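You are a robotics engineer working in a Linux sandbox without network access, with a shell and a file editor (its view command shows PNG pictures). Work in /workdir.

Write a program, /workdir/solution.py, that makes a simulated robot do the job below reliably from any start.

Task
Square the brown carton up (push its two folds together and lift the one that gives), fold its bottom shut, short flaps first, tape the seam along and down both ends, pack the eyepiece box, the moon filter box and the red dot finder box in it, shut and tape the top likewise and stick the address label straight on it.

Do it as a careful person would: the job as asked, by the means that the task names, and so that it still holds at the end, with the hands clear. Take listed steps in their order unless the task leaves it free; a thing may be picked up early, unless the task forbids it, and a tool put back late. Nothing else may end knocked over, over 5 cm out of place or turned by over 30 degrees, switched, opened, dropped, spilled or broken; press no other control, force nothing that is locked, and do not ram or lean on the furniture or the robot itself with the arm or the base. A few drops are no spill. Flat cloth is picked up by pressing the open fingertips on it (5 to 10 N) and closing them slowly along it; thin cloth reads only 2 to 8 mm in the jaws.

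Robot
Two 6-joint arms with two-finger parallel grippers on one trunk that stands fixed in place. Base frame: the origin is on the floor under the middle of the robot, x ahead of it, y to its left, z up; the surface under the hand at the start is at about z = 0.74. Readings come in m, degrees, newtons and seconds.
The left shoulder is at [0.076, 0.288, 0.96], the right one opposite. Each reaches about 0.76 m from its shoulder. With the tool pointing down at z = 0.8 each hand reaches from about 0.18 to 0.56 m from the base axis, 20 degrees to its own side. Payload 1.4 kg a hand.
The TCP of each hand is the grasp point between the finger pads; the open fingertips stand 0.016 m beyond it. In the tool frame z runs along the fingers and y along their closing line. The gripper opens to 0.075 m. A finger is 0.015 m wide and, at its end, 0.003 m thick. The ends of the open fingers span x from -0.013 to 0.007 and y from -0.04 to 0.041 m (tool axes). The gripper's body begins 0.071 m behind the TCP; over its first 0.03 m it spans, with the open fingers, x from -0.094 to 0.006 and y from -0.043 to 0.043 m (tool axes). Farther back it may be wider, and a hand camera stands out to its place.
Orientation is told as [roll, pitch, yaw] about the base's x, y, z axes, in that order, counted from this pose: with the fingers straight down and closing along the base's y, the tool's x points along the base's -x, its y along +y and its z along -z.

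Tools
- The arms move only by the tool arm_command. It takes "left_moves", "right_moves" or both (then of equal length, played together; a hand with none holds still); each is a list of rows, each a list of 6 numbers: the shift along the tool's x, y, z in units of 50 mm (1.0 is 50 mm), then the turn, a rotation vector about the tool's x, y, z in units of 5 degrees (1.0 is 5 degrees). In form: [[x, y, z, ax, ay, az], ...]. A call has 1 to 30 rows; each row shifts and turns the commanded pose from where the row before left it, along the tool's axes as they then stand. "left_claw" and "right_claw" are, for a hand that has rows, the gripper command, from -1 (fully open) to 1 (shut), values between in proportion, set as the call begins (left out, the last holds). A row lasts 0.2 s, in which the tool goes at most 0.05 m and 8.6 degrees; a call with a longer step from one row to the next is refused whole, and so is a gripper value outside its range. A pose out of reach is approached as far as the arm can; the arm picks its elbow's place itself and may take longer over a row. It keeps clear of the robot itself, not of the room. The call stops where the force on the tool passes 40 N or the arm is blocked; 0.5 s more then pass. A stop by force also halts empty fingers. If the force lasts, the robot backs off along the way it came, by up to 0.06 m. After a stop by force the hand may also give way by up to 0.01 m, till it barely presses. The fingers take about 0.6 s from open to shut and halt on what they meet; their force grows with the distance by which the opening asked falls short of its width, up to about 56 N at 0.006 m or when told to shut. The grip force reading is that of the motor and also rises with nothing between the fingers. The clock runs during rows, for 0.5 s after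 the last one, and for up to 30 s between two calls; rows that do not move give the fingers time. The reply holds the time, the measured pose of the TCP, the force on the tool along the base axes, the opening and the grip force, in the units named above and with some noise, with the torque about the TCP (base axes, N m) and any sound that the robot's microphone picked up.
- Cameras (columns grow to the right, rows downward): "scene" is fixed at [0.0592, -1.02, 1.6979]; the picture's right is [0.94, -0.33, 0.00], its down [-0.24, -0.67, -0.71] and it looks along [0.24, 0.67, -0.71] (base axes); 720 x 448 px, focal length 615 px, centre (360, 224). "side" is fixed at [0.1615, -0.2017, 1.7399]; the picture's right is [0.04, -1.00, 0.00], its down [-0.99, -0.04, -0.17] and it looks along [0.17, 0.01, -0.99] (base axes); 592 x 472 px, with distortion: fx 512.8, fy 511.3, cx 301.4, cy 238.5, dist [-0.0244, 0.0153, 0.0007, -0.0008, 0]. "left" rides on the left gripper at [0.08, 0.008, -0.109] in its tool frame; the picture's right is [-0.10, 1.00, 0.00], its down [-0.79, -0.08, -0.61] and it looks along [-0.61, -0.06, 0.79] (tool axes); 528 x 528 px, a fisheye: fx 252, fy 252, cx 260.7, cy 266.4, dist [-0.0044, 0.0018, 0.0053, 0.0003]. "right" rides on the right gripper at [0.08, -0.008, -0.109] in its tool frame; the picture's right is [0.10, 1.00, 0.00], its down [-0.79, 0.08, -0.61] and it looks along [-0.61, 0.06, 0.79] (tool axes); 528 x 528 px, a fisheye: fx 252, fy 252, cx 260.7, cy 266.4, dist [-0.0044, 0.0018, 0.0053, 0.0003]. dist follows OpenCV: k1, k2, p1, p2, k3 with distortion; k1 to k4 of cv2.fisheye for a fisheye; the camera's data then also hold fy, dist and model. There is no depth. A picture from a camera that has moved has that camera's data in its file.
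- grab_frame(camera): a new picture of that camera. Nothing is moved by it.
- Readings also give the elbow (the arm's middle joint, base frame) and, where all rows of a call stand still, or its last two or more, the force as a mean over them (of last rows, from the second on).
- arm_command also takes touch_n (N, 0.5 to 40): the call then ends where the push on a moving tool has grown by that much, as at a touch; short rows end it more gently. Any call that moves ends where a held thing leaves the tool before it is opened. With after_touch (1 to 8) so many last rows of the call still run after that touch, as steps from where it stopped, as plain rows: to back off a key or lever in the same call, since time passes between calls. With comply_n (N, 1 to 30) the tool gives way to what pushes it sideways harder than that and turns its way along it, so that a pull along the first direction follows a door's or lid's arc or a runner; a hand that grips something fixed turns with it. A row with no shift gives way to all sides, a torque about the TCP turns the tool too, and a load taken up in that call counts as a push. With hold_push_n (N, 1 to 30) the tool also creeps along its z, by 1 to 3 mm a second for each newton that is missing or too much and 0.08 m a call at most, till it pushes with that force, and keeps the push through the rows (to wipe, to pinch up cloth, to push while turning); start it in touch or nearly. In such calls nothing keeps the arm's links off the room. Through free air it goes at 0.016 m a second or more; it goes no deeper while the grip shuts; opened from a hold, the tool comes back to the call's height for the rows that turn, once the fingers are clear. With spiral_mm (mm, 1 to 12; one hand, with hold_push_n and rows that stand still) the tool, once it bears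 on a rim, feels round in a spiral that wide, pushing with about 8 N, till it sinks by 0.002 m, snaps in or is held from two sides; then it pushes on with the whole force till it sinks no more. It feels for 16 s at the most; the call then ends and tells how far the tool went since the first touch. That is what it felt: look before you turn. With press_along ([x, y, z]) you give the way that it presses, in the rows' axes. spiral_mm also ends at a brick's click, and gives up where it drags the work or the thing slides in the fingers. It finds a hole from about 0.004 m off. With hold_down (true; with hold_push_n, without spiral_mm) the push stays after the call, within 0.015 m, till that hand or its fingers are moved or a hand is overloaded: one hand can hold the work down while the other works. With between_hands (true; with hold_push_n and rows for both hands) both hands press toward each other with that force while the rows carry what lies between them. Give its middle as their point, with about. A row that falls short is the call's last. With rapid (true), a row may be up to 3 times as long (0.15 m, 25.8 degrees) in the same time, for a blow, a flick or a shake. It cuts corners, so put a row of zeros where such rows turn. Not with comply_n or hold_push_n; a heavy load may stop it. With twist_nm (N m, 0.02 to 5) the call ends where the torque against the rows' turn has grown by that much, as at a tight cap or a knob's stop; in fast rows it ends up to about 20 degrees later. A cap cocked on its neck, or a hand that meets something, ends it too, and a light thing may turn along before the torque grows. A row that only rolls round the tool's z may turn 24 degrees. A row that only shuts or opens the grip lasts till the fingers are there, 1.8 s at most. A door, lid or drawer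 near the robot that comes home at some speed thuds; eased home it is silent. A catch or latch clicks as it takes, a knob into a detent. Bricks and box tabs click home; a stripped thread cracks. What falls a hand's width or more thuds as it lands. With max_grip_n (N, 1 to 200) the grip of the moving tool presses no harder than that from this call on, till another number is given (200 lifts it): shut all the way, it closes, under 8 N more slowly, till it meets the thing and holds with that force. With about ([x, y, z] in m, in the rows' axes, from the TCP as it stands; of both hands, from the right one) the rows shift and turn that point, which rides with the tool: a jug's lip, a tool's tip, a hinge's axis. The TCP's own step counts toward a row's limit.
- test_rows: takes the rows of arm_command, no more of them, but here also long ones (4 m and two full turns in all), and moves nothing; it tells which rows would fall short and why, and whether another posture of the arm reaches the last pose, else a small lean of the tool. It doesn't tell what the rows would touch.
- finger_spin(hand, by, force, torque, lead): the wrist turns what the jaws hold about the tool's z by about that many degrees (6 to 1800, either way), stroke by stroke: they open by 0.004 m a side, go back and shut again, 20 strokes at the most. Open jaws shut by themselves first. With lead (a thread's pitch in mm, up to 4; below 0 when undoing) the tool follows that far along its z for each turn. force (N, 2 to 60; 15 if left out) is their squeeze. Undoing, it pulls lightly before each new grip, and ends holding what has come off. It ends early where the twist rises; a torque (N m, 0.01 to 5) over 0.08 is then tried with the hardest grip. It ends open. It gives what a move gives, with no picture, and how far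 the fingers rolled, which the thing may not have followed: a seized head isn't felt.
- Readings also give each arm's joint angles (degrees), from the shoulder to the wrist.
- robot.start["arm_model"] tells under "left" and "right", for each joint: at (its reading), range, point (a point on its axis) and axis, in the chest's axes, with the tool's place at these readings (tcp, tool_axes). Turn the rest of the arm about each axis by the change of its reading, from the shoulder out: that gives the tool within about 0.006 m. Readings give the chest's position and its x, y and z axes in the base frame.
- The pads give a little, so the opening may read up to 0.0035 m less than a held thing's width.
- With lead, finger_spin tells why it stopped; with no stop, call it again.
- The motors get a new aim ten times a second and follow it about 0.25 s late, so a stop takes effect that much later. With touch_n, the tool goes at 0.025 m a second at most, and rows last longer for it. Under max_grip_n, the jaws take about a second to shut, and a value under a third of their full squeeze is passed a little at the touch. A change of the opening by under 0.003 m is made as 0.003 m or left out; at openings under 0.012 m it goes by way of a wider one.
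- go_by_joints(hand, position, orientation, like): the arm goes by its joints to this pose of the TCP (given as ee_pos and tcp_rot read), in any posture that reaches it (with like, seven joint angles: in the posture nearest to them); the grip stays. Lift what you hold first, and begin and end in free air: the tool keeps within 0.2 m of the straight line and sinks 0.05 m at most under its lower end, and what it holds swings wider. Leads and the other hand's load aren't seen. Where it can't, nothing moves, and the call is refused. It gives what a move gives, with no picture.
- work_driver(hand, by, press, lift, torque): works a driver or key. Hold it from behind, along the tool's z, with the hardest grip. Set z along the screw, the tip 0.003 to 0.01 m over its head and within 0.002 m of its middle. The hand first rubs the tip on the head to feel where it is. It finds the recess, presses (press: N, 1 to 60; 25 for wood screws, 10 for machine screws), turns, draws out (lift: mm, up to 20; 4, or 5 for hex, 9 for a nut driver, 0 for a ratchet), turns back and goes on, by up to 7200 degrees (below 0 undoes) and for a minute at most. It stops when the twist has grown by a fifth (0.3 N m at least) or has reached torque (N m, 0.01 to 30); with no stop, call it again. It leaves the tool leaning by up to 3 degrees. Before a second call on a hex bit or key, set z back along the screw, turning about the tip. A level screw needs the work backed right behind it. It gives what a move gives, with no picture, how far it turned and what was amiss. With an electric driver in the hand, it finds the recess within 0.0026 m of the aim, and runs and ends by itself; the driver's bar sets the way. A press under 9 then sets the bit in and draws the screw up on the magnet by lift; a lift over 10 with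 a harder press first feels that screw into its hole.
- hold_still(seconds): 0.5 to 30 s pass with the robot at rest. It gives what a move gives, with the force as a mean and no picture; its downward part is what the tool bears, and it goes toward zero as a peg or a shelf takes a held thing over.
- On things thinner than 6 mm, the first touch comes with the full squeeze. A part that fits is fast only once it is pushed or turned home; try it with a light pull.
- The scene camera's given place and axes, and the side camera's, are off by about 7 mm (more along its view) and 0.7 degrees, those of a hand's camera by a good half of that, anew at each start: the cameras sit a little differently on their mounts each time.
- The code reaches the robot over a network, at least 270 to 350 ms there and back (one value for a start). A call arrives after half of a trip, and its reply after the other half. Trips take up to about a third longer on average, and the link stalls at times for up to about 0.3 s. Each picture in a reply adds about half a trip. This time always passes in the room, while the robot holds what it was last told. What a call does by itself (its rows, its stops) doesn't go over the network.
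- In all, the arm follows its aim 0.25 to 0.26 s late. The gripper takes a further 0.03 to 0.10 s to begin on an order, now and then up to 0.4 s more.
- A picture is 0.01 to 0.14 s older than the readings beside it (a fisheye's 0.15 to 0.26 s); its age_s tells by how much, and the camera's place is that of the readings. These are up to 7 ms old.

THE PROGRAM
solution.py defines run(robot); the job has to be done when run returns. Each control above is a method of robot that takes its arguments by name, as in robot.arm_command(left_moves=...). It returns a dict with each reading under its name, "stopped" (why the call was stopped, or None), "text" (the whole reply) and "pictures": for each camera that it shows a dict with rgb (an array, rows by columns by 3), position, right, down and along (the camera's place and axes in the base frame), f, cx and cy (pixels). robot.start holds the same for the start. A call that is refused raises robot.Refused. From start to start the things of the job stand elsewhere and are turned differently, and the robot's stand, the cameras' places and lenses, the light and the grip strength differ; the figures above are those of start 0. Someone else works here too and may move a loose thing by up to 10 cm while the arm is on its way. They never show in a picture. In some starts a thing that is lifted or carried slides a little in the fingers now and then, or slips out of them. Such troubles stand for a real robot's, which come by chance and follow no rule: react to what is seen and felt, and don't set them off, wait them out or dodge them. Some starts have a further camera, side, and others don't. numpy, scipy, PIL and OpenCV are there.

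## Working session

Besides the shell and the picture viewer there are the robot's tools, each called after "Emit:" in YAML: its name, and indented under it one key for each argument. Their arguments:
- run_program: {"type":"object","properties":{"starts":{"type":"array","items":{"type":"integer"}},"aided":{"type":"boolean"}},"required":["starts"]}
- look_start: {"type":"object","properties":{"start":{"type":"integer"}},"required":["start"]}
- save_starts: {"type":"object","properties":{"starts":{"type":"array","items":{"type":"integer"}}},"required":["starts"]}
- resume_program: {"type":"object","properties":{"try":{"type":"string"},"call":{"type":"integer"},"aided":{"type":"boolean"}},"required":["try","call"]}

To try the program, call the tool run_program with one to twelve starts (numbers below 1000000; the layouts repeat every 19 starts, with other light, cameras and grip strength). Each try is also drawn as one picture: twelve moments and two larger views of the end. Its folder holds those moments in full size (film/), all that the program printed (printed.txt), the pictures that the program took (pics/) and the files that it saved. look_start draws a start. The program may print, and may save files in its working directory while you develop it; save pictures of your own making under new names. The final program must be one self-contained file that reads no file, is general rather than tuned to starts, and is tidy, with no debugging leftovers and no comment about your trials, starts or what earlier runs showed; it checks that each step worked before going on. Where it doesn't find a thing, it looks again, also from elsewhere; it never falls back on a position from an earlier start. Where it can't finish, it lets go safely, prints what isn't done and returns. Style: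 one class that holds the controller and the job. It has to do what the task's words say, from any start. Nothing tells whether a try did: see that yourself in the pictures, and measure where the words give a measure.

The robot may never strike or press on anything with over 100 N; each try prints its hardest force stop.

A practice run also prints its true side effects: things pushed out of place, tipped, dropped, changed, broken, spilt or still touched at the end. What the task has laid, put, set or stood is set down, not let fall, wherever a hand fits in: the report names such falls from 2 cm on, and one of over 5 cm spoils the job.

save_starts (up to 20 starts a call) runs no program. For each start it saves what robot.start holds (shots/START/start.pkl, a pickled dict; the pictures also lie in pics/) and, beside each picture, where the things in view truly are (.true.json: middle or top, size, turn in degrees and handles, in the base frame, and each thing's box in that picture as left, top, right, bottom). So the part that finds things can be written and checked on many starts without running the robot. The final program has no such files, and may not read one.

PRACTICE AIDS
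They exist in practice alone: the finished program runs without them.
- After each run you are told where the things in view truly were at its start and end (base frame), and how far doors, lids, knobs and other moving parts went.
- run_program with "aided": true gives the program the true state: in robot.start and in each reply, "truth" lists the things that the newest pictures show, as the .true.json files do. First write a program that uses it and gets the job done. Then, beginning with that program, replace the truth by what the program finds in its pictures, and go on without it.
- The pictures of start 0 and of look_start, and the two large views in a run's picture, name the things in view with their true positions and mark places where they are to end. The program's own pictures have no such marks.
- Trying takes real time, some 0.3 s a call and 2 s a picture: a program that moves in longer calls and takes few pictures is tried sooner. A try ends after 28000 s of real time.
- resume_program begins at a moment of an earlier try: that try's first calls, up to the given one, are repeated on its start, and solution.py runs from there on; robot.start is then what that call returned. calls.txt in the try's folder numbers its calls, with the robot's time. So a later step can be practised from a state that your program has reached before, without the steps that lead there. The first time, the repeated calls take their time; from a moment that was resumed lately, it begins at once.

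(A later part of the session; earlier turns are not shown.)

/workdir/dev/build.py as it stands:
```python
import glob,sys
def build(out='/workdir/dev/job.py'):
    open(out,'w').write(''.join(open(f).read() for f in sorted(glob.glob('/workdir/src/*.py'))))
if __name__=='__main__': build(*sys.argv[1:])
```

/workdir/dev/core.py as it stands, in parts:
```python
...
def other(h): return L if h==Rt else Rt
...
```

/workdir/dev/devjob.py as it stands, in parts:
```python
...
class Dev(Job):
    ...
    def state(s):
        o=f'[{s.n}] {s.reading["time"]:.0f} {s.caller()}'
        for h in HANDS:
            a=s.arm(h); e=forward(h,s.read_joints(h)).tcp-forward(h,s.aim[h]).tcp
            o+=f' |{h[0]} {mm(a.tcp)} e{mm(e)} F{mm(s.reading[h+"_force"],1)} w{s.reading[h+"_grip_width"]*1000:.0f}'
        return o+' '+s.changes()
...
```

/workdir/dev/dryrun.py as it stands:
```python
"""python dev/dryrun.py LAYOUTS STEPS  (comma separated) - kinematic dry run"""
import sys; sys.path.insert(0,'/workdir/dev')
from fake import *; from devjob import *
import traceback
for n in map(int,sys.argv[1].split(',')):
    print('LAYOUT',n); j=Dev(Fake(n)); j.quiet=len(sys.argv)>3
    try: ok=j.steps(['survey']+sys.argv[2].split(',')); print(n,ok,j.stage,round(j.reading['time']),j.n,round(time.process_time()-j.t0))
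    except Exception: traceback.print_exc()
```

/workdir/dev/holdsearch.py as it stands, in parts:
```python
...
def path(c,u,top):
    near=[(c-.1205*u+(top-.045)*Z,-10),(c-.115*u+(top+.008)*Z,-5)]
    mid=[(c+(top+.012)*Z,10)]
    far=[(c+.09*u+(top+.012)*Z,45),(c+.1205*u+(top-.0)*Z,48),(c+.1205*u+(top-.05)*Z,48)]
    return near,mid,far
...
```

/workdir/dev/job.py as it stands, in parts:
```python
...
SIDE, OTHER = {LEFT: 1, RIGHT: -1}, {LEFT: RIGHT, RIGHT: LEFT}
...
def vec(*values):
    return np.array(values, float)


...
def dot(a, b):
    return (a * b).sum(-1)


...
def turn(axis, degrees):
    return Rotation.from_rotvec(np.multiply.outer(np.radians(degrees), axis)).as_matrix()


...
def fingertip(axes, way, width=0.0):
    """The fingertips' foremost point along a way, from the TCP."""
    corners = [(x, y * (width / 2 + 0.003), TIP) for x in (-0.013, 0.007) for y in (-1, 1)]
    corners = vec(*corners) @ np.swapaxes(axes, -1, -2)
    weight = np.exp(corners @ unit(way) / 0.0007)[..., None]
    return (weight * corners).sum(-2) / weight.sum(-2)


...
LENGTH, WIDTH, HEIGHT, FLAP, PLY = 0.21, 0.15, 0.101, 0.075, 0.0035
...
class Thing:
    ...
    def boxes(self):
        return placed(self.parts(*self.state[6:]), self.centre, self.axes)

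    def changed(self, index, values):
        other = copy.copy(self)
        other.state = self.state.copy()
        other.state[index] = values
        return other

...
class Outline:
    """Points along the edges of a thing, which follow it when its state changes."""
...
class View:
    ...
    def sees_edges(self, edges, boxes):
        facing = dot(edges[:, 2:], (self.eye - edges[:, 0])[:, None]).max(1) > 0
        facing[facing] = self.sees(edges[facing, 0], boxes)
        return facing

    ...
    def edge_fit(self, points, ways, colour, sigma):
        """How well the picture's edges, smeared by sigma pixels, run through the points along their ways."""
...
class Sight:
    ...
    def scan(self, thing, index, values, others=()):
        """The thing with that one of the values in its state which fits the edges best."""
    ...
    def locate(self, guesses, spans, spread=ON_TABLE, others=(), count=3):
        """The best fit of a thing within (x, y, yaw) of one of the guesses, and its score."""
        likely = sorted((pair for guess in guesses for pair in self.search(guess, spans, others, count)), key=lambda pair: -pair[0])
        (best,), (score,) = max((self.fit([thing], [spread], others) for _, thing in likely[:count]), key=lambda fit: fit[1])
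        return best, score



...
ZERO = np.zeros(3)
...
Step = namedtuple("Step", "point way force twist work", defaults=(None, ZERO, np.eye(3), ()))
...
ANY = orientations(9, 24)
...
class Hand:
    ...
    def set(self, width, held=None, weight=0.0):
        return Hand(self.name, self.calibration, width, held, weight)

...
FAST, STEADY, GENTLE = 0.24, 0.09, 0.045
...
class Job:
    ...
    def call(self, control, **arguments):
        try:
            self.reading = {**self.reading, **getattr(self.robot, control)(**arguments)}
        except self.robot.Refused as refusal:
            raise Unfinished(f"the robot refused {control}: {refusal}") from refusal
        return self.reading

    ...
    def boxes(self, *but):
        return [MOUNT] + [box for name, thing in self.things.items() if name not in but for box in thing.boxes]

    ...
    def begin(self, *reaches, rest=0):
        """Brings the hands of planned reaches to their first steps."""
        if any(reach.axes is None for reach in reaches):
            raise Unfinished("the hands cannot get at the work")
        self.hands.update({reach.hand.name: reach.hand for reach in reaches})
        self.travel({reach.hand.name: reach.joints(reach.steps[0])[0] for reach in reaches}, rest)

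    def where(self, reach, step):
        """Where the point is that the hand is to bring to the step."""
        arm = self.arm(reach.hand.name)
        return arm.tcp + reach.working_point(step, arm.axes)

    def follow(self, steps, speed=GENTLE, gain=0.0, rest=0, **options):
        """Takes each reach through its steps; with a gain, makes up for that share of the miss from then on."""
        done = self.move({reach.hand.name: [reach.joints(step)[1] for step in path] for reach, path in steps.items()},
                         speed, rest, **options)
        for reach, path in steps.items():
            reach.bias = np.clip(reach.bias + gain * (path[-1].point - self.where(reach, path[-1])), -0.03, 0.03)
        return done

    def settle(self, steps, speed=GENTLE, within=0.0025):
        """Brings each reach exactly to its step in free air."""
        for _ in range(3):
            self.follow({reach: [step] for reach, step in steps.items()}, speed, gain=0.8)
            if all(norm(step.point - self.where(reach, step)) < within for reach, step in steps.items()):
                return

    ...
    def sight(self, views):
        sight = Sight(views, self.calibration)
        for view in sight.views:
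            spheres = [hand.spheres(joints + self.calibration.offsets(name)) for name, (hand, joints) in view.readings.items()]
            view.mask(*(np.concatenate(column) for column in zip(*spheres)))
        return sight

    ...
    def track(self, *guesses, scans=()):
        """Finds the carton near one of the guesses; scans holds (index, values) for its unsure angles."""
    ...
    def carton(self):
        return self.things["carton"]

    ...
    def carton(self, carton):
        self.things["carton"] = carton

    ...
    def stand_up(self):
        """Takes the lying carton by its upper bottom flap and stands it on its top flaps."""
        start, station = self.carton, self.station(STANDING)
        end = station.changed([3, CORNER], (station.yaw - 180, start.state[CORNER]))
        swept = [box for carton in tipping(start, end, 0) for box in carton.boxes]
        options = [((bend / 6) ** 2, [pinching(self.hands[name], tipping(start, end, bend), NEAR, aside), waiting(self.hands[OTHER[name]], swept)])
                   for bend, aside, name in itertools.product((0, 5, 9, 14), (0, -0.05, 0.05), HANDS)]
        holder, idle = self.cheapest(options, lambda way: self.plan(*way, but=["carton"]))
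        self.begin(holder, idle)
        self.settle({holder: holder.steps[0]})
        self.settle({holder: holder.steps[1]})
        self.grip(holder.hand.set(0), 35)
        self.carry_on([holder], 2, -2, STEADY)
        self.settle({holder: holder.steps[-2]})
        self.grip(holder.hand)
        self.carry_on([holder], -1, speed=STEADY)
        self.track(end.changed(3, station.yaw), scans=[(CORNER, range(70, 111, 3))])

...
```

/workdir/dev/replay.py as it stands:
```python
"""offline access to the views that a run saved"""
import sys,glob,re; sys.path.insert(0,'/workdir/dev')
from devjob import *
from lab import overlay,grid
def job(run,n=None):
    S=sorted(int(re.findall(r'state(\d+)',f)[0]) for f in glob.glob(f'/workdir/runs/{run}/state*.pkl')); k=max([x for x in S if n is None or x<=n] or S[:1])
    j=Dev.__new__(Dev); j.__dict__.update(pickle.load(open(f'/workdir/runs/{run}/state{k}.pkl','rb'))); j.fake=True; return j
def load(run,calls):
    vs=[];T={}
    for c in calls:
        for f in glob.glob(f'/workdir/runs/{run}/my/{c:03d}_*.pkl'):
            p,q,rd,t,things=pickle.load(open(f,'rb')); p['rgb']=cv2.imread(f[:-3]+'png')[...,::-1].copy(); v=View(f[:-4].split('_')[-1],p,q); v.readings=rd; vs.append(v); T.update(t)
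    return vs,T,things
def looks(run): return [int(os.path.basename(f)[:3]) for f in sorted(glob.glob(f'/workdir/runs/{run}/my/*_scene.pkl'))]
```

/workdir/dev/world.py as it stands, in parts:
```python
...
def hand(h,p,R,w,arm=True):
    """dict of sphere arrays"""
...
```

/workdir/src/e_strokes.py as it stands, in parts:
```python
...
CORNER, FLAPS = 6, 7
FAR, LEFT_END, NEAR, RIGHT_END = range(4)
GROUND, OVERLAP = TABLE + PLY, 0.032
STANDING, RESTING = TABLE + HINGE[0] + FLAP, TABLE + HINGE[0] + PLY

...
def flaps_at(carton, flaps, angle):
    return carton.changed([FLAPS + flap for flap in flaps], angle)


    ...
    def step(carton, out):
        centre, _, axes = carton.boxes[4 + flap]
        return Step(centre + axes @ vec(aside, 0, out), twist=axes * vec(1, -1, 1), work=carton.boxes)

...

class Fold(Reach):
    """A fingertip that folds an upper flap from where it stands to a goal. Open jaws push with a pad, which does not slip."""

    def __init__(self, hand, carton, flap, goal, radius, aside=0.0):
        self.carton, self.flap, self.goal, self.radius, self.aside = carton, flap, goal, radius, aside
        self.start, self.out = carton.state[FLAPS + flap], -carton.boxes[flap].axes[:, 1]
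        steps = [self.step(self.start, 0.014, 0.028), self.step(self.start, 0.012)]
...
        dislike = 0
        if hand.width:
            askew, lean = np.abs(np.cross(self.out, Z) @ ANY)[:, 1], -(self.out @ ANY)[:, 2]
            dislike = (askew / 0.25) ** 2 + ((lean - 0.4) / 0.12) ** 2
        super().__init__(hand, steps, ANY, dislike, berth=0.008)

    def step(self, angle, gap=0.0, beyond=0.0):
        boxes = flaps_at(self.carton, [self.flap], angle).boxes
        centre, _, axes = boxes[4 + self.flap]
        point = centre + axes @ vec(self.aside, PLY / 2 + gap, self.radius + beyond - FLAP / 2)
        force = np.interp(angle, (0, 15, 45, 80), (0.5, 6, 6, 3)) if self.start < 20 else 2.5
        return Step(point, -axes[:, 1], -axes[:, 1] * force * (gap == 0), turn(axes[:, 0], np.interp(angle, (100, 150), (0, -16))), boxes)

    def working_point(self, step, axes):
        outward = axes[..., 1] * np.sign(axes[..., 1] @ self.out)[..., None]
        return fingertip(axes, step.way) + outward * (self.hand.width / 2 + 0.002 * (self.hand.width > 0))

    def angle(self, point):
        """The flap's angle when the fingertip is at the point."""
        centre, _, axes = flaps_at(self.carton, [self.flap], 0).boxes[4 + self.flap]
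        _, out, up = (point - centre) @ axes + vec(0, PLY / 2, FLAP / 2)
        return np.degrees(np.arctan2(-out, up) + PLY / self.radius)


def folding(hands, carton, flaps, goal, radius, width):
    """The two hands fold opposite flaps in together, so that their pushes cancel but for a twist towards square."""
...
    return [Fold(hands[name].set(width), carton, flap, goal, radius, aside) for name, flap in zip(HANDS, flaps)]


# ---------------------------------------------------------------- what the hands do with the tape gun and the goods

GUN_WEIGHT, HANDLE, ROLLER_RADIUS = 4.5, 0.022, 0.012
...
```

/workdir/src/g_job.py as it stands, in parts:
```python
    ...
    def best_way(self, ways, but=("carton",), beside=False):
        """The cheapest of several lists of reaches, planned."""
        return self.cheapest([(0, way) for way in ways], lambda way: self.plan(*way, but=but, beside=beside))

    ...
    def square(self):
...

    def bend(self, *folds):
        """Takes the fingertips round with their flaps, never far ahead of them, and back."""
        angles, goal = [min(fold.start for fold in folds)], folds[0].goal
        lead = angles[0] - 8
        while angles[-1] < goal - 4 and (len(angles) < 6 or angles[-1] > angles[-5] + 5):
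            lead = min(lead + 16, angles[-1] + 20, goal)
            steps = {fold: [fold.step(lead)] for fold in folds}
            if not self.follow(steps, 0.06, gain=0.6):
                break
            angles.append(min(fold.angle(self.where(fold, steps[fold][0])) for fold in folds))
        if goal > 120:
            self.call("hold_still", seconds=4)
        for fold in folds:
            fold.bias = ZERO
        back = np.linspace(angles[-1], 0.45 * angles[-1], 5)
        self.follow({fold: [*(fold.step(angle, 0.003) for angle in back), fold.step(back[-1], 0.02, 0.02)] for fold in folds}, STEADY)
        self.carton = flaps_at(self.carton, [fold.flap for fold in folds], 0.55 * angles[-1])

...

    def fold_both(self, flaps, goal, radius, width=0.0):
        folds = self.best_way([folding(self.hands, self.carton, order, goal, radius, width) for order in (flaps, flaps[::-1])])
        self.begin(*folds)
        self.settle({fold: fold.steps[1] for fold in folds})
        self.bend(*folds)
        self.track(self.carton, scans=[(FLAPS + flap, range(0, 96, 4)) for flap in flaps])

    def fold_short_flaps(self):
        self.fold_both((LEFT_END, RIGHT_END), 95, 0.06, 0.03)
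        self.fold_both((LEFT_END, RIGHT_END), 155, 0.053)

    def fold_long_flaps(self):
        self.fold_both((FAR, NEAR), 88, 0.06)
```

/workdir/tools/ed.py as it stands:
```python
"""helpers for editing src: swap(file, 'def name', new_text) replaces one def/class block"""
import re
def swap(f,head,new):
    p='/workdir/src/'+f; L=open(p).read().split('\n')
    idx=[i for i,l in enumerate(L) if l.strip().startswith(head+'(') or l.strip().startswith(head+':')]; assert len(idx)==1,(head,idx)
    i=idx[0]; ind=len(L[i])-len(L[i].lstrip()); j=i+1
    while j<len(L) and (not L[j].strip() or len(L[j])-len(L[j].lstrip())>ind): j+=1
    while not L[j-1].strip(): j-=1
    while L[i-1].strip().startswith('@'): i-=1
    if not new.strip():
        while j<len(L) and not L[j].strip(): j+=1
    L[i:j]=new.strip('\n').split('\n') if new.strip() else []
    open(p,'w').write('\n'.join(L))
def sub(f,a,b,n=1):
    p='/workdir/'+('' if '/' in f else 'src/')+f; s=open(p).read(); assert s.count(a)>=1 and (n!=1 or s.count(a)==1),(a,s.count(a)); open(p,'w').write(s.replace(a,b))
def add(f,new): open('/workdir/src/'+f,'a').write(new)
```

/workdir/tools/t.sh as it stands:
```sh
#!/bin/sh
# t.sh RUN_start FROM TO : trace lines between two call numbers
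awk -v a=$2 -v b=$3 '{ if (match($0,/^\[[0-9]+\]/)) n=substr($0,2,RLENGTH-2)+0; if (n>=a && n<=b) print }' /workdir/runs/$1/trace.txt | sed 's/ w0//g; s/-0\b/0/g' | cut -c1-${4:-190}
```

View /workdir/v/m.png

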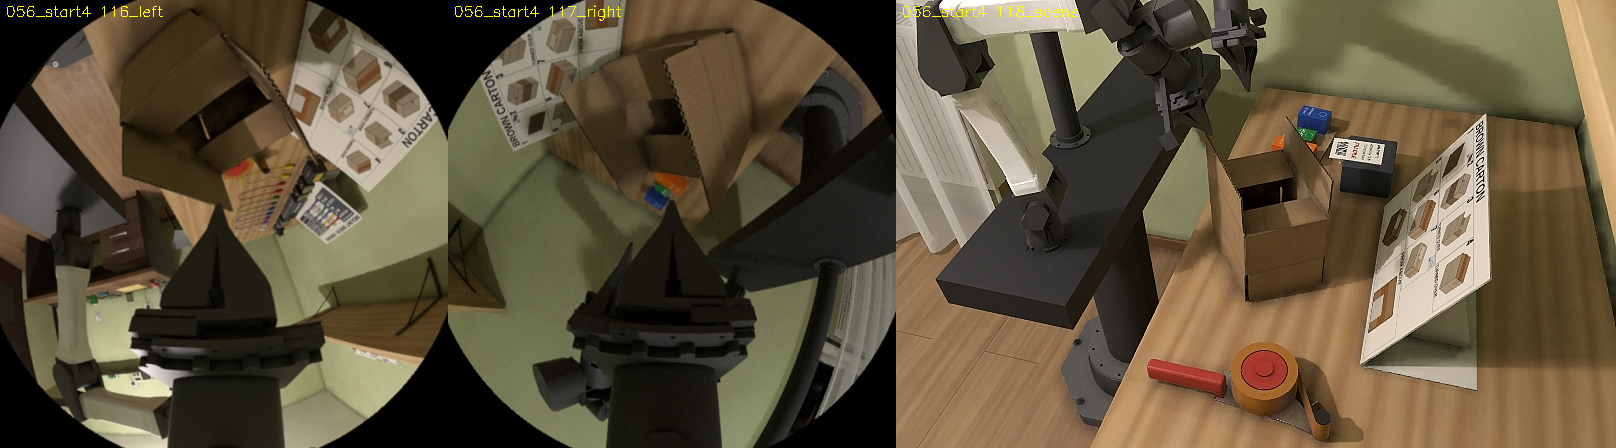

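```bash
cd /workdir; cat > /tmp/sc.py <<'E'
import sys; sys.path.insert(0,'/workdir/dev')
from replay import *
for run,n,flaps in (('056_start4',118,(1,3)),('056_start4',99,(1,3)),('055_start4',116,(1,3)),('056_start4',138,(0,2))):
    j=job(run,n); vs,T,things=load(run,range(n-2,n+1)); s=j.sight(vs); g=j.carton; others=j.boxes('carton','table')
    tr=[j.T[k+' bottom flap']['now'] for k in('back','left','front','right')]; g=g.changed(slice(7,11),tr)
    (g,),sc=s.fit([g],[np.r_[ON_TABLE,0,0,5,[3]*8]],others,keep=len(sys.argv)>1); print(run,n,tr,g.state[7:11].round(),sc)
    o=Outline(g,.012)
    for f in flaps:
        r=[]
        for a in range(0,120,5):
            c=g.changed(7+f,a); e=o.of(c); t=0
            for v in s.views:
                seen=e[v.sees_edges(e,c.boxes+others)]; t+=v.edge_fit(seen[:,0],seen[:,1],None,2).sum()
            r.append(t)
        r=np.array(r); print(f,' '.join(f'{a}:{x:.0f}' for a,x in zip(range(0,120,5),10*(r-r.min()))))
E
python /tmp/sc.py; python /tmp/sc.py keep
```

```text
056_start4 118 [-1.4, 98.9, -1.5, 99.3] [  0.  99.  -3. 101.] [np.float64(0.6054602840594963)]
1 0:199 5:101 10:176 15:147 20:62 25:97 30:95 35:38 40:0 45:140 50:261 55:265 60:163 65:139 70:132 75:433 80:471 85:466 90:440 95:666 100:718 105:492 110:447 115:433
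3 0:111 5:65 10:161 15:176 20:36 25:47 30:0 35:66 40:165 45:50 50:70 55:224 60:40 65:92 70:130 75:556 80:542 85:541 90:613 95:856 100:889 105:647 110:537 115:539
056_start4 99 [-1.5, 50.9, -1.5, 45.3] [-1. 52. -1. 47.] [np.float64(0.6402408557087321)]
1 0:87 5:55 10:63 15:59 20:42 25:0 30:55 35:101 40:141 45:245 50:438 55:256 60:168 65:198 70:145 75:157 80:208 85:212 90:137 95:136 100:258 105:355 110:201 115:172
3 0:49 5:0 10:5 15:76 20:140 25:221 30:301 35:188 40:268 45:395 50:233 55:212 60:149 65:110 70:110 75:78 80:101 85:125 90:130 95:116 100:226 105:373 110:299 115:163
055_start4 116 [-1.4, 78.3, -1.5, 74.4] [-1. 79. -3. 75.] [np.float64(0.6599788174290884)]
1 0:88 5:131 10:97 15:45 20:161 25:180 30:76 35:38 40:0 45:118 50:216 55:192 60:92 65:55 70:103 75:365 80:528 85:248 90:127 95:133 100:160 105:185 110:219 115:270
3 0:0 5:86 10:223 15:263 20:180 25:109 30:59 35:5 40:30 45:96 50:95 55:258 60:127 65:117 70:258 75:419 80:203 85:127 90:126 95:131 100:150 105:183 110:176 115:144
056_start4 138 [18.4, 92.8, 26.6, 89.2] [19. 92. 26. 90.] [np.float64(0.5986991333100257)]
0 0:484 5:428 10:435 15:732 20:1211 25:785 30:322 35:285 40:255 45:265 50:360 55:265 60:186 65:87 70:0 75:7 80:41 85:189 90:392 95:360 100:394 105:438 110:471 115:625
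2 0:101 5:92 10:46 15:0 20:304 25:621 30:386 35:189 40:25 45:9 50:78 55:70 60:89 65:193 70:263 75:300 80:249 85:188 90:196 95:223 100:241 105:188 110:184 115:190
056_start4 118 [-1.4, 98.9, -1.5, 99.3] [  0.  99.  -3. 101.] [np.float64(0.6054602840594963)]
1 0:209 5:83 10:181 15:104 20:71 25:85 30:86 35:39 40:0 45:142 50:253 55:260 60:153 65:125 70:109 75:375 80:420 85:424 90:389 95:591 100:699 105:489 110:413 115:401
3 0:138 5:89 10:160 15:185 20:39 25:44 30:0 35:66 40:152 45:78 50:42 55:211 60:21 65:68 70:108 75:516 80:518 85:519 90:547 95:765 100:889 105:651 110:502 115:510
056_start4 99 [-1.5, 50.9, -1.5, 45.3] [-1. 52. -1. 47.] [np.float64(0.6402408557087321)]
1 0:61 5:59 10:37 15:23 20:0 25:30 30:198 35:261 40:253 45:292 50:510 55:356 60:232 65:201 70:116 75:130 80:189 85:196 90:133 95:120 100:239 105:341 110:195 115:169
3 0:63 5:24 10:0 15:66 20:155 25:229 30:307 35:247 40:245 45:430 50:294 55:223 60:203 65:114 70:124 75:80 80:102 85:125 90:141 95:135 100:118 105:253 110:271 115:165
055_start4 116 [-1.4, 78.3, -1.5, 74.4] [-1. 79. -3. 75.] [np.float64(0.6599788174290884)]
1 0:80 5:124 10:80 15:32 20:193 25:134 30:15 35:28 40:0 45:116 50:214 55:163 60:117 65:79 70:79 75:332 80:566 85:305 90:136 95:137 100:164 105:192 110:218 115:259
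3 0:31 5:118 10:253 15:277 20:191 25:120 30:61 35:0 40:13 45:88 50:109 55:274 60:127 65:100 70:216 75:445 80:206 85:108 90:112 95:140 100:150 105:178 110:171 115:148
056_start4 138 [18.4, 92.8, 26.6, 89.2] [19. 92. 26. 90.] [np.float64(0.5986991333100257)]
0 0:543 5:492 10:516 15:1029 20:1261 25:722 30:368 35:370 40:388 45:414 50:443 55:343 60:239 65:97 70:0 75:86 80:87 85:253 90:469 95:436 100:460 105:491 110:522 115:651
2 0:105 5:99 10:50 15:20 20:155 25:715 30:515 35:265 40:34 45:0 50:35 55:43 60:48 65:202 70:298 75:264 80:178 85:177 90:216 95:239 100:261 105:212 110:208 115:217
```

```bash
cd /workdir; cat > /tmp/sc2.py <<'E'
import sys; sys.path.insert(0,'/workdir/dev')
from replay import *
run,n='056_start4',118
j=job(run,n); vs,T,things=load(run,range(n-2,n+1)); s=j.sight(vs); g=things['carton']; print(g.state.round(3)); others=j.boxes('carton','table')
spread=np.r_[ON_TABLE,0,0,5,[3]*8]
c,sc=s.locate([g],(.035,.035,10),spread,others,2); print(c.state.round(3),sc)
for f in(1,3):
    c=s.scan(c,7+f,range(0,96,4),others); print(c.state[7:11])
E
python /tmp/sc2.py
```

```text
[  0.426  -0.135   0.866 125.335   0.      0.     86.7     0.762  85.502  -2.101  85.502   2.797  -3.731   1.528   0.034]
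[  0.425  -0.133   0.866 125.097   0.      0.     87.292   0.493  85.673  -2.736  86.02    2.31   -1.45   -0.38   -0.496] 0.5556699836873086
[ 0.493 52.    -2.736 86.02 ]
[ 0.493 52.    -2.736 92.   ]
```

```bash
cd /workdir
cat > /tmp/e.py <<'E'
import sys; sys.path.insert(0,'/workdir/tools')
from ed import *
swap('e_strokes.py','def folding','''
def folding(hands, carton, flaps, goal, radius, width):
    """The two hands fold opposite flaps in together, so that their pushes cancel but for a twist towards square."""
    aside = np.clip(0.0008 * (90 - carton.state[CORNER]), -0.007, 0.007) if width else 0
    if FAR in flaps:  # The long flaps meet in the middle, where the fingers have to pass each other.
        aside = 0.016 if flaps[0] == FAR else -0.016
    return [Fold(hands[name].set(width), carton, flap, goal, radius, aside) for name, flap in zip(HANDS, flaps)]
''')
swap('g_job.py','def bend','''
    def bend(self, folds, seconds):
        """Takes the fingertips round with their flaps, never far ahead, and after some seconds back. Returns how far."""
        angles, goal = [min(fold.start for fold in folds)], folds[0].goal
        lead = angles[0] - 8
        while angles[-1] < goal - 4 and (len(angles) < 6 or angles[-1] > angles[-5] + 5):
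            lead = min(lead + 16, angles[-1] + 20, goal)
            steps = {fold: [fold.step(lead)] for fold in folds}
            if not self.follow(steps, 0.06, gain=0.6):
                break
            angles.append(np.mean([fold.angle(self.where(fold, steps[fold][0])) for fold in folds]))
        self.call("hold_still", seconds=seconds)
        for fold in folds:
            fold.bias = ZERO
        back = np.linspace(angles[-1], 0.45 * angles[-1], 5)
        self.follow({fold: [*(fold.step(angle, 0.003) for angle in back), fold.step(back[-1], 0.02, 0.02)] for fold in folds}, STEADY)
        return angles[-1]
''')
swap('g_job.py','def fold_both','''
    def fold_both(self, flaps, goal, radius, width, seconds):
        """Folds two opposite flaps and returns the lesser of the angles to which they spring back."""
        folds = self.best_way([folding(self.hands, self.carton, order, goal, radius, width) for order in (flaps, flaps[::-1])])
        self.begin(*folds)
        self.settle({fold: fold.steps[1] for fold in folds})
        rest = (0.52 + 0.025 * seconds) * self.bend(folds, seconds)
        self.track(flaps_at(self.carton, flaps, rest), scans=[(FLAPS + flap, rest + np.arange(-20, 21, 4)) for flap in flaps])
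        return min(self.carton.state[FLAPS + flap] for flap in flaps)
''')
swap('g_job.py','def fold_short_flaps','''
    def fold_short_flaps(self):
        self.fold_both((LEFT_END, RIGHT_END), 95, 0.06, 0.03, 0.5)
        self.fold_both((LEFT_END, RIGHT_END), 152, 0.053, 0, 4)
''')
swap('g_job.py','def fold_long_flaps','''
    def fold_long_flaps(self):
        self.fold_both((FAR, NEAR), 84, 0.06, 0.028, 3)
''')
E
python /tmp/e.py && python dev/build.py && python dev/dryrun.py 4,7,2 square,stand_up,fold_short_flaps,fold_long_flaps 2>&1 | cut -c1-160 | grep -E "fold_b|True|False|UNF"
```

```text
  45 fold_b l0.6/t36a82c24 r0.8/t45a-116c-160
  61 fold_b l0.1/t36a98c88 r3.4/t45a-103c-126
  79 fold_b l0.7/t54a101c150 r2.0/t27a-170c118
4 True fold_long_flaps 156 95 14
  46 fold_b l1.1/t36a176c-129 r4.1/t54a-124c-164
  62 fold_b l0.6/t36a160c-176 r10.4/t45a-103c-106
  79 fold_b l0.6/t72a109c-173 r1.6/t27a-150c133
7 True fold_long_flaps 162 95 24
  45 fold_b l0.9/t36a82c24 r1.0/t45a-116c-160
  62 fold_b l0.4/t36a98c88 r3.6/t45a-103c-126
  80 fold_b l0.6/t63a95c167 r2.1/t27a-170c118
2 True fold_long_flaps 160 96 22
```

```bash
cd /workdir; echo "056_start4 118" > dev/resume.txt; cat >> dev/devjob.py <<'E'
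    def fix(s,i,v): s.carton=s.carton.changed(i,v)
E
cat > solution.py <<'E'
import sys; sys.path.insert(0,'/workdir/dev')
from devjob import *
def run(robot):
    d=Dev(robot); d.fix(8,99)
    d.steps(['survey','square','stand_up','fold_short_flaps','fold_long_flaps'])
E
cat dev/steps.py
```

```text
from core import *
def gun_pick(s,c,G,g):
    p,R=c+G@g[0],G@g[1]
    s.to(Rt,p+0.09*Z,R,claw=-0.35,w=42); s.to(Rt,p+0.012*Z,v=0.1); s.servo({Rt:(p,R)},n=2,v=0.04); s.grip(Rt,1,hold=3,max_grip_n=200)
def get_gun(s,c,G):
    s.mem['ignore']=('handle','roll','nose','roller')
    g=grasp(0,0,-.085)
    s.to(Rt,V(.38,-.40,.98),down(0,-10)); gun_pick(s,c,G,g)
    s.by(Rt,0.05*Z,v=0.06,hold=2)
    piv=c+G@V(.036,.01,0); G1=rot(Z,50); c=piv+G1@G.T@(c-piv); G=G1
    s.to(Rt,c+G@g[0]+0.05*Z,G@g[1]); s.to(Rt,c+G@g[0]+0.003*Z,v=0.04); s.grip(Rt,-0.35); s.by(Rt,0.09*Z); s.show('staged',(Rt,))
    if not s.dry: t=s.T['red tape gun']; c=V(*t['centre']); G=rot(Z,t['yaw'])
    g=grasp(10,1); s.to(Rt,s.cmd[Rt][0]+0.02*Z,down(-40)); gun_pick(s,c,G,g)
    s.by(Rt,0.12*Z,v=0.06,hold=2)
GG=grasp(10,1)
def gunpose(p,m,tau,F=(0,0,0)):
    G=gunR(m,tau); tp,R=toolpose(p,G,GG); com=p+G@(V(.03,0,0)-ROLLER); W=V(0,0,4.5)
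    return loaded(Rt,tp,R,V(*F)+W,M=np.cross(p-tp,F)+np.cross(com-tp,W))
def roller(s):
    tp,R=s.pose(Rt); G=R@GG[1].T; return tp-G@(GG[0]-ROLLER),G
def dirv(psi): return rot(Z,psi)@X
def psi_of(u): return np.degrees(np.arctan2(u[1],u[0]))
def sq_pose(h,c,psi,gap=0,F=0,half=.1085,ph=-30,t=25,up=0,k=1.):
    nn=-SG[h]*dirv(psi); R=rot(Z,k*(psi-90))@rot(Y,ph)@rot(X,-t*SG[h])@rot(Z,-20*SG[h])@DOWN; at=c-nn*(half+gap)
    return loaded(h,at-support(R,0,nn),R,F*nn+up*Z,at)
def slide(s,c0,p0,c1,p1,z):
    both=lambda seq,**k:s.move({h:[sq_pose(h,*a,k=.45) for a in seq] for h in (L,Rt)},**k)
    c0=V(*c0[:2],z); c1=V(*c1[:2],z)
    both([(c0+.12*Z,p0,.04)],claw={L:1,Rt:1}); both([(c0,p0,.03)]); both([(c0,p0,0,3)],v=.05); s.show('sq')
    both([(c0+(c1-c0)*f,p0+(p1-p0)*f,0,3) for f in np.linspace(0,1,7)[1:]],v=.06,hold=1); s.show('slid')
    both([(c1,p1,.03)],v=.06); both([(c1+.12*Z,p1,.04)])
def tilted(az,t,spin=0):
    d=dirv(az); t=np.radians(t)
    return frame(-Z*np.cos(t)-d*np.sin(t),x=d*np.cos(t)-Z*np.sin(t))@rot(Z,spin)
def held(s): return s.dry or s.r['right_grip_width']>.012
def gun_truth(s):
    s.to(Rt,V(.40,-.42,.95),down(-30,-15),claw=-.35); s.snap(Rt); t=s.T['red tape gun']; print('gun',t['centre'],t['yaw'],t['tilt']); return V(*t['centre']),rot(Z,t['yaw'])
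def gun_ready(s,c,G,ready):
    get_gun(s,c,G)
    for k in range(3):
        if held(s): s.by(Rt,.05*Z)
        if held(s): s.move({Rt:ready},hold=1)
        if held(s): return
        print('LOST'); s.by(Rt,.05*Z); c,G=gun_truth(s); gun_pick(s,c,G,grasp(10,1)); s.by(Rt,0.12*Z,v=0.06,hold=2)
import itertools
def choose(h,fn,obs={},**grid):
    best=None
    for vals in itertools.product(*grid.values()):
        k=dict(zip(grid,vals))
        try: P=fn(**k)
        except RuntimeError: continue
        m=min(margin(h,*x) for x in P)
        if m<3 or (best and m<best[0]): continue
        cl=min(v-(.015 if n.endswith('plate') else 0) for x in P for n,v in clear(h,*x,0,obs).items())
        sc=min(m,cl*1500)
        if not best or sc>best[0]: best=(sc,k,m,cl)
    print('# choose',h,best); return best[1]
```

Emit:
resume_program:
  try: "056_start4"
  call: 118
  aided: true

```text
start 4: the program ran to its end; ended at 280 s after 17 calls; force stops 0; side effects: none; picture: runs/057_start4/film.png
truly, at the start (base frame, m): brown carton middle [0.44, -0.12, 0.742], turned -90.0 degrees; eyepiece box middle [0.439, 0.325, 0.771], turned -99.0 degrees; brown carton inside top [0.395, -0.12, 0.818], turned -90.0 degrees; moon filter box middle [0.428, 0.256, 0.761], turned -99.0 degrees; red dot finder box middle [0.417, 0.187, 0.769], turned -99.0 degrees; address label middle [0.564, 0.16, 0.815], turned -90.0 degrees; brown carton left bottom flap middle [0.355, -0.09, 0.748], turned to 0.0 degrees (shut 90.0, open 0.0); brown carton front bottom flap middle [0.351, -0.12, 0.742], turned to 0.0 degrees (shut 90.0, open 0.0); goods board middle [0.428, 0.256, 0.744], turned -99.0 degrees; brown carton left wall middle [0.44, -0.09, 0.748], turned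 to 2.0 degrees (shut 90.0, open 0.0); brown carton back bottom flap middle [0.351, -0.27, 0.751], turned to 0.0 degrees (shut 90.0, open 0.0); brown carton right bottom flap middle [0.355, -0.3, 0.744], turned to -0.0 degrees (shut 90.0, open 0.0); brown carton back wall middle [0.44, -0.27, 0.751], turned to 178.0 degrees (shut 90.0, open 0.0); brown carton left top flap middle [0.525, -0.09, 0.748], turned to 0.0 degrees (shut 90.0, open 0.0); brown carton front top flap middle [0.529, -0.12, 0.742], turned to 0.0 degrees (shut 90.0, open 0.0); brown carton right wall middle [0.44, -0.3, 0.744], turned to 2.0 degrees (shut 90.0, open 0.0)
truly, at the end (base frame, m): brown carton middle [0.328, -0.204, 0.866], turned -52.0 degrees; eyepiece box middle [0.439, 0.325, 0.771], turned -99.0 degrees; brown carton inside top [0.389, -0.157, 0.911], turned -52.0 degrees; moon filter box middle [0.428, 0.256, 0.761], turned -99.0 degrees; red dot finder box middle [0.417, 0.187, 0.769], turned -99.0 degrees; address label middle [0.564, 0.16, 0.815], turned -90.0 degrees; brown carton front bottom flap middle [0.344, -0.191, 0.949], turned to 32.2 degrees (shut 90.0, open 0.0); brown carton back bottom flap middle [0.454, -0.114, 0.955], turned to -1.4 degrees (shut 90.0, open 0.0); brown carton right bottom flap middle [0.434, -0.212, 0.913], turned to 90.4 degrees (shut 90.0, open 0.0); brown carton right wall middle [0.457, -0.243, 0.866], turned to 87.4 degrees (shut 90.0, open 0.0); brown carton left bottom flap middle [0.348, -0.106, 0.912], turned to 92.6 degrees (shut 90.0, open 0.0); brown carton back wall middle [0.454, -0.115, 0.866], turned to 92.6 degrees (shut 90.0, open 0.0); brown carton left wall middle [0.325, -0.075, 0.866], turned to 87.4 degrees (shut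 90.0, open 0.0); brown carton front top flap middle [0.329, -0.203, 0.778], turned to 0.9 degrees (shut 90.0, open 0.0); brown carton right top flap middle [0.456, -0.244, 0.782], turned to 0.0 degrees (shut 90.0, open 0.0); brown carton back top flap middle [0.453, -0.115, 0.778], turned to 1.0 degrees (shut 90.0, open 0.0)
truly, parts that move: brown carton left bottom flap turns from 90 (shut) to 0 (open) degrees: 0 at the start, 0 to 154.7 on the way, 92.6 at the end; brown carton front bottom flap turns from 90 (shut) to 0 (open) degrees: 0 at the start, -4.1 to 66.5 on the way, 32.2 at the end; brown carton left wall turns from 90 (shut) to 0 (open) degrees: 2 at the start, 2 to 87.4 on the way, 87.4 at the end; brown carton back bottom flap turns from 90 (shut) to 0 (open) degrees: 0 at the start, -3.8 to 14.1 on the way, -1.4 at the end; brown carton right bottom flap turns from 90 (shut) to 0 (open) degrees: -0 at the start, -0 to 149.5 on the way, 90.4 at the end; brown carton back wall turns from 90 (shut) to 0 (open) degrees: 178 at the start, 92.6 to 178 on the way, 92.6 at the end; brown carton left top flap turns from 90 (shut) to 0 (open) degrees: 0 at the start, 0 to 1.2 on the way, 1.1 at the end; brown carton front top flap turns from 90 (shut) to 0 (open) degrees: 0 at the start, -0.6 to 9.3 on the way, 0.9 at the end
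  track 135 sc53 at 388,-159,866 y128 err -3,0,0 y-0.2 W89/87 fl 40,94,32,97 {'lB': 93, 'fB': 32, 'rB': 90} guess -37,-27,0 y3
== 135 fold_long_flaps t=279 cpu=2 wall=27
```

```bash
cd /workdir; tools/t.sh 057_start4 0 200 170
```

```text
  118 fold_b l0.7/t54a101c150 r2.0/t27a-170c118
[119] 257 travel |l 487,-65,1032 e-3,0,7 F-1,1,0 w28 |r 358,-199,1024 e-2,2,4 F0,0,0 w28 
[120] 258 settle |l 483,-67,990 e1,1,-9 F2,-1,0 w28 |r 361,-197,997 e-1,0,6 F1,0,0 w28 
[121] 260 settle |l 485,-65,1001 e-2,0,0 F-2,2,-1 w28 |r 361,-197,996 e-1,0,5 F0,1,0 w28 
[122] 260 settle |l 486,-67,997 e0,-1,6 F0,0,0 w28 |r 361,-197,996 e-2,-1,2 F0,-1,-1 w28 
[123] 262 bend |l 466,-74,988 e13,11,-14 F4,1,0 w28 |r 384,-186,1000 e-11,-8,-8 F-3,-3,-2 w28 C=364,-176,867,-53,90 bB=3 fB=5
[124] 264 bend |l 456,-80,987 e39,19,-3 F8,3,1 w28 |r 394,-178,997 e-23,-15,-12 F-6,-3,1 w28 C=362,-177,866,-52,90 bB=12 fB=17
[125] 265 bend |l 452,-85,985 e40,21,8 F4,6,3 w28 |r 405,-169,988 e-15,-13,-3 F-5,-2,3 w28 C=360,-180,866,-52,90 bB=14 fB=36 bT=-2 fT=3
[126] 266 bend |l 447,-95,983 e42,18,20 F5,4,5 w28 |r 411,-166,971 e-9,-13,-1 F-3,-4,3 w28 C=353,-186,866,-53,90 fB=57 fT=8
[127] 267 bend |l 447,-99,978 e49,20,27 F5,5,4 w28 |r 414,-164,962 e-6,-15,1 F-4,-4,2 w28 C=351,-187,866,-53,90 fB=66
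[128] 268 bend |l 409,-124,958 e23,1,17 F1,1,2 w28 |r 416,-151,953 e-10,-9,-4 F-2,-1,0 w28 C=310,-230,866,-50,90 bB=-2 rB=94 lB=95 fB=35
[129] 270 bend |l 417,-117,956 e17,-2,23 F3,0,5 w28 |r 425,-146,950 e-12,-3,0 F-4,-1,1 w28 C=317,-226,872,-49,92 bT=0
[131] 276 bend |l 445,-93,1017 e-4,-2,4 F-4,3,-1 w28 |r 397,-168,1015 e-2,3,-7 F-1,0,-1 w28 C=318,-211,866,-53,90 rB=92 lB=93 fT=1
[132] 279 travel |l 431,6,1055 e2,-3,-10 F0,0,-1 w28 |r 343,-291,1017 e0,-1,0 F1,0,1 w28 C=328,-204,866,-52,90 fB=32 rB=90
  track 135 sc53 at 388,-159,866 y128 err -3,0,0 y0.2 W89/87 fl 40,94,32,97 {'lB': 93, 'fB': 32, 'rB': 90} guess -37,-27,0 y3
== 135 fold_long_flaps t=279 cpu=2 wall=27
```

```bash
cd /workdir
cat > /tmp/e.py <<'E'
import sys; sys.path.insert(0,'/workdir/tools')
from ed import *
swap('e_strokes.py','class Fold','''
class Fold(Reach):
    """A fingertip that folds an upper flap from where it stands to a goal. Open jaws push with a pad, which does not slip."""

    def __init__(self, hand, carton, flap, goal, radius, aside=0.0):
        self.carton, self.flap, self.goal, self.radius, self.aside = carton, flap, goal, radius, aside
        self.start, self.out = carton.state[FLAPS + flap], -carton.boxes[flap].axes[:, 1]
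        steps = [self.step(self.start, 0.014, 0.028), self.step(self.start, 0.012)]
        steps += [self.step(angle) for angle in np.linspace(self.start + 15, goal, 5)]
        dislike = 0
        if hand.width:
            askew, lean = np.abs(np.cross(self.out, Z) @ ANY)[:, 1], -(self.out @ ANY)[:, 2]
            dislike = (askew / 0.25) ** 2 + ((lean - 0.35) / 0.12) ** 2
        super().__init__(hand, steps, ANY, dislike, berth=0.008)

    def step(self, angle, gap=0.0, beyond=0.0):
        boxes = flaps_at(self.carton, [self.flap], angle).boxes
        centre, _, axes = boxes[4 + self.flap]
        point = centre + axes @ vec(self.aside, PLY / 2 + gap, self.radius + beyond - FLAP / 2)
        force = np.interp(angle, (0, 15, 45, 80), (0.5, 6.5, 6, 3.5)) if self.start < 20 else 2.5
        force = -force * (gap == 0) * (axes[:, 1] + np.interp(angle, (15, 50), (0.25, 0)) * Z)
        return Step(point, -axes[:, 1], force, turn(axes[:, 0], np.interp(angle, (100, 150), (0, -16))), boxes)

    def working_point(self, step, axes):
        outward = axes[..., 1] * np.sign(axes[..., 1] @ self.out)[..., None]
        return fingertip(axes, step.way) + outward * (self.hand.width / 2 + 0.002 * (self.hand.width > 0))

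    def angle(self, point):
        """The flap's angle when the fingertip is at the point."""
        centre, _, axes = flaps_at(self.carton, [self.flap], 0).boxes[4 + self.flap]
        _, out, up = (point - centre) @ axes + vec(0, PLY / 2, FLAP / 2)
        return np.degrees(np.arctan2(-out, up) + PLY / self.radius)


class Brace(Reach):
    """A fingertip across the carton from a fold, which takes that fold's push."""

    def __init__(self, hand, fold):
        opposite, self.fold = (fold.flap + 2) % 4, fold
        centre, _, axes = fold.carton.boxes[opposite]
        self.point = centre + axes @ vec(fold.aside, -PLY / 2, 0.07 if fold.carton.state[FLAPS + opposite] < 10 else 0.038)
        super().__init__(hand, [self.step(0, 0.016, 0.028), self.step(0, 0.012), self.step(20)], ANY, berth=0.008)

    def step(self, angle, gap=0.0, beyond=0.0):
        way, pushing = self.fold.out, self.fold.step(angle, gap)
        return Step(self.point - gap * way + beyond * Z, way, -way * dot(pushing.force, way), work=pushing.work)
''')
swap('e_strokes.py','def folding','''
def folding(hands, carton, pusher, flap):
    """One hand folds a flap and the other braces the carton, so that their pushes cancel but for a twist towards square."""
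    aside = np.clip(0.0008 * (90 - carton.state[CORNER]), -0.007, 0.007) * (flap in ENDS)
    fold = Fold(hands[pusher].set(0.03), carton, flap, 98 if flap in ENDS else 90, 0.06, aside)
    return [fold, Brace(hands[OTHER[pusher]].set(0), fold)]


def overfolding(hands, carton):
    """The two hands take both short flaps so far in that they spring back to level."""
    return [Fold(hands[name].set(0), carton, flap, 152, 0.053) for name, flap in zip(HANDS, ENDS)]
''')
sub('e_strokes.py','FAR, LEFT_END, NEAR, RIGHT_END = range(4)\n','FAR, LEFT_END, NEAR, RIGHT_END = range(4)\nENDS = LEFT_END, RIGHT_END\n')
swap('g_job.py','def bend','''
    def bend(self, ways, seconds):
        """Takes the fingertips round with their flaps, never far ahead, and after some seconds back again."""
        reaches = self.best_way(ways)
        folds = [reach for reach in reaches if isinstance(reach, Fold)]
        self.begin(*reaches)
        self.settle({reach: reach.steps[1] for reach in reaches})
        angles, goal = [min(fold.start for fold in folds)], folds[0].goal
        lead = angles[0] - 8
        while angles[-1] < goal - 4 and (len(angles) < 6 or angles[-1] > angles[-5] + 5):
            lead = min(lead + 16, angles[-1] + 20, goal)
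            if not self.follow({reach: [reach.step(lead)] for reach in reaches}, 0.06, gain=0.6):
                break
            angles.append(min(fold.angle(self.where(fold, fold.step(lead))) for fold in folds))
        self.call("hold_still", seconds=seconds)
        for reach in reaches:
            reach.bias = ZERO
        back = np.linspace(angles[-1], 0.45 * angles[-1], 5)
        self.follow({reach: [*(reach.step(angle, 0.003) for angle in back), reach.step(back[-1], 0.02, 0.02)] for reach in reaches}, STEADY)
        rest, flaps = (0.52 + 0.025 * seconds) * angles[-1], [fold.flap for fold in folds]
        self.track(flaps_at(self.carton, flaps, rest), scans=[(FLAPS + flap, rest + np.arange(-20, 21, 4)) for flap in flaps])
''')
swap('g_job.py','def fold_both','''
    def fold(self, flap, seconds):
        self.bend([folding(self.hands, self.carton, name, flap) for name in HANDS], seconds)
''')
swap('g_job.py','def fold_short_flaps','''
    def fold_short_flaps(self):
        for flap in ENDS:
            self.fold(flap, 0.5)
        self.bend([overfolding(self.hands, self.carton)], 4)
''')
swap('g_job.py','def fold_long_flaps','''
    def fold_long_flaps(self):
        for flap in (FAR, NEAR):
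            self.fold(flap, 2)
''')
E
python /tmp/e.py && python dev/build.py && python dev/dryrun.py 4,7 square,stand_up,fold_short_flaps,fold_long_flaps 2>&1 | cut -c1-160 | grep -E "bend|True|False|UNF|CRA"
cat > solution.py <<'E'
import sys; sys.path.insert(0,'/workdir/dev')
from devjob import *
def run(robot):
    Dev(robot).steps(['survey','square','stand_up','fold_short_flaps','fold_long_flaps'])
E
echo "054_start4 84" > dev/resume.txt
```

```text
  45 bend l1.1/t36a82c24 r0.5/t63a-111c-131
  61 bend r0.9/t45a-116c-160 l0.0/t18a90c59
  78 bend l0.1/t36a98c88 r3.3/t45a-103c-126
  96 bend l0.4/t54a101c150 r0.1/t45a-103c-66
  112 bend r2.9/t36a-168c-63 l0.1/t45a116c160
4 True fold_long_flaps 194 128 19
  46 bend l1.2/t36a176c-129 r0.9/t72a-109c-141
  62 bend r2.9/t54a-124c-164 l0.0/t45a77c-126
  79 bend l0.6/t36a160c-176 r9.0/t45a-103c-106
  96 bend l0.3/t72a109c-173 r0.2/t45a-103c-66
  112 bend r2.9/t36a-168c-63 l0.2/t54a112c-144
7 True fold_long_flaps 202 128 28
```

Emit:
resume_program:
  try: "054_start4"
  call: 84
  aided: true

```text
start 4: the program ran to its end; ended at 324 s after 84 calls; force stops 0; side effects: none; picture: runs/058_start4/film.png
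truly, at the start (base frame, m): brown carton middle [0.44, -0.12, 0.742], turned -90.0 degrees; eyepiece box middle [0.439, 0.325, 0.771], turned -99.0 degrees; brown carton inside top [0.395, -0.12, 0.818], turned -90.0 degrees; moon filter box middle [0.428, 0.256, 0.761], turned -99.0 degrees; red dot finder box middle [0.417, 0.187, 0.769], turned -99.0 degrees; address label middle [0.564, 0.16, 0.815], turned -90.0 degrees; brown carton left bottom flap middle [0.355, -0.09, 0.748], turned to 0.0 degrees (shut 90.0, open 0.0); brown carton front bottom flap middle [0.351, -0.12, 0.742], turned to 0.0 degrees (shut 90.0, open 0.0); goods board middle [0.428, 0.256, 0.744], turned -99.0 degrees; brown carton left wall middle [0.44, -0.09, 0.748], turned to 2.0 degrees (shut 90.0, open 0.0); brown carton back bottom flap middle [0.351, -0.27, 0.751], turned to 0.0 degrees (shut 90.0, open 0.0); brown carton right bottom flap middle [0.355, -0.3, 0.744], turned to -0.0 degrees (shut 90.0, open 0.0); brown carton back wall middle [0.44, -0.27, 0.751], turned to 178.0 degrees (shut 90.0, open 0.0); brown carton left top flap middle [0.525, -0.09, 0.748], turned to 0.0 degrees (shut 90.0, open 0.0); brown carton front top flap middle [0.529, -0.12, 0.742], turned to 0.0 degrees (shut 90.0, open 0.0); brown carton right wall middle [0.44, -0.3, 0.744], turned to 2.0 degrees (shut 90.0, open 0.0)
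truly, at the end (base frame, m): brown carton middle [0.353, -0.159, 0.866], turned -58.0 degrees; eyepiece box middle [0.439, 0.325, 0.771], turned -99.0 degrees; brown carton inside top [0.418, -0.118, 0.911], turned -58.0 degrees; moon filter box middle [0.428, 0.256, 0.761], turned -99.0 degrees; red dot finder box middle [0.417, 0.187, 0.769], turned -99.0 degrees; address label middle [0.564, 0.16, 0.815], turned -90.0 degrees; brown carton front bottom flap middle [0.376, -0.145, 0.945], turned to 44.1 degrees (shut 90.0, open 0.0); brown carton back bottom flap middle [0.463, -0.097, 0.944], turned to 46.3 degrees (shut 90.0, open 0.0); brown carton left bottom flap middle [0.383, -0.063, 0.914], turned to 88.4 degrees (shut 90.0, open 0.0); brown carton left wall middle [0.364, -0.03, 0.866], turned to 87.9 degrees (shut 90.0, open 0.0); brown carton right bottom flap middle [0.457, -0.178, 0.914], turned to 88.4 degrees (shut 90.0, open 0.0); brown carton back wall middle [0.487, -0.082, 0.866], turned to 92.1 degrees (shut 90.0, open 0.0); brown carton right wall middle [0.476, -0.211, 0.866], turned to 87.9 degrees (shut 90.0, open 0.0); brown carton left top flap middle [0.364, -0.03, 0.782], turned to 1.2 degrees (shut 90.0, open 0.0); brown carton back top flap middle [0.486, -0.083, 0.778], turned to 1.7 degrees (shut 90.0, open 0.0); brown carton front top flap middle [0.353, -0.159, 0.778], turned to 0.1 degrees (shut 90.0, open 0.0)
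truly, parts that move: brown carton left bottom flap turns from 90 (shut) to 0 (open) degrees: 0 at the start, 0 to 144.9 on the way, 88.4 at the end; brown carton front bottom flap turns from 90 (shut) to 0 (open) degrees: 0 at the start, -2.6 to 80.6 on the way, 44.1 at the end; brown carton left wall turns from 90 (shut) to 0 (open) degrees: 2 at the start, 2 to 88.9 on the way, 87.9 at the end; brown carton back bottom flap turns from 90 (shut) to 0 (open) degrees: 0 at the start, -1.7 to 84.8 on the way, 46.3 at the end; brown carton right bottom flap turns from 90 (shut) to 0 (open) degrees: -0 at the start, -0 to 144.9 on the way, 88.4 at the end; brown carton back wall turns from 90 (shut) to 0 (open) degrees: 178 at the start, 91.1 to 178 on the way, 92.1 at the end; brown carton left top flap turns from 90 (shut) to 0 (open) degrees: 0 at the start, 0 to 1.2 on the way, 1.2 at the end; brown carton front top flap turns from 90 (shut) to 0 (open) degrees: 0 at the start, -2.7 to 5.3 on the way, 0.1 at the end
  track 100 sc66 at 421,-140,866 y123 err -3,0,0 y0.2 W88/87 fl 1,55,-1,1 {'lB': 56} guess -1,-3,0 y-2
  track 116 sc64 at 419,-129,866 y125 err -2,1,0 y0.5 W88/88 fl -1,57,-1,49 {'lB': 56, 'rB': 47} guess -2,11,0 y2
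  track 134 sc66 at 422,-125,866 y126 err -2,-0,0 y-0.1 W89/88 fl -2,87,-0,87 {'lB': 86, 'rB': 86} guess 3,4,0 y0
== 134 fold_short_flaps t=273 cpu=5 wall=80
  track 153 sc64 at 416,-132,866 y124 err -2,-1,0 y0.1 W89/89 fl 47,86,0,88 {'lB': 86, 'bB': 47, 'rB': 88} guess -6,-6,0 y-2
  track 168 sc69 at 418,-120,866 y122 err -2,0,0 y-0.2 W88/88 fl 46,89,42,89 {'lB': 88, 'fB': 44, 'bB': 46, 'rB': 88} guess 2,11,0 y-2
== 168 fold_long_flaps t=322 cpu=8 wall=129
```

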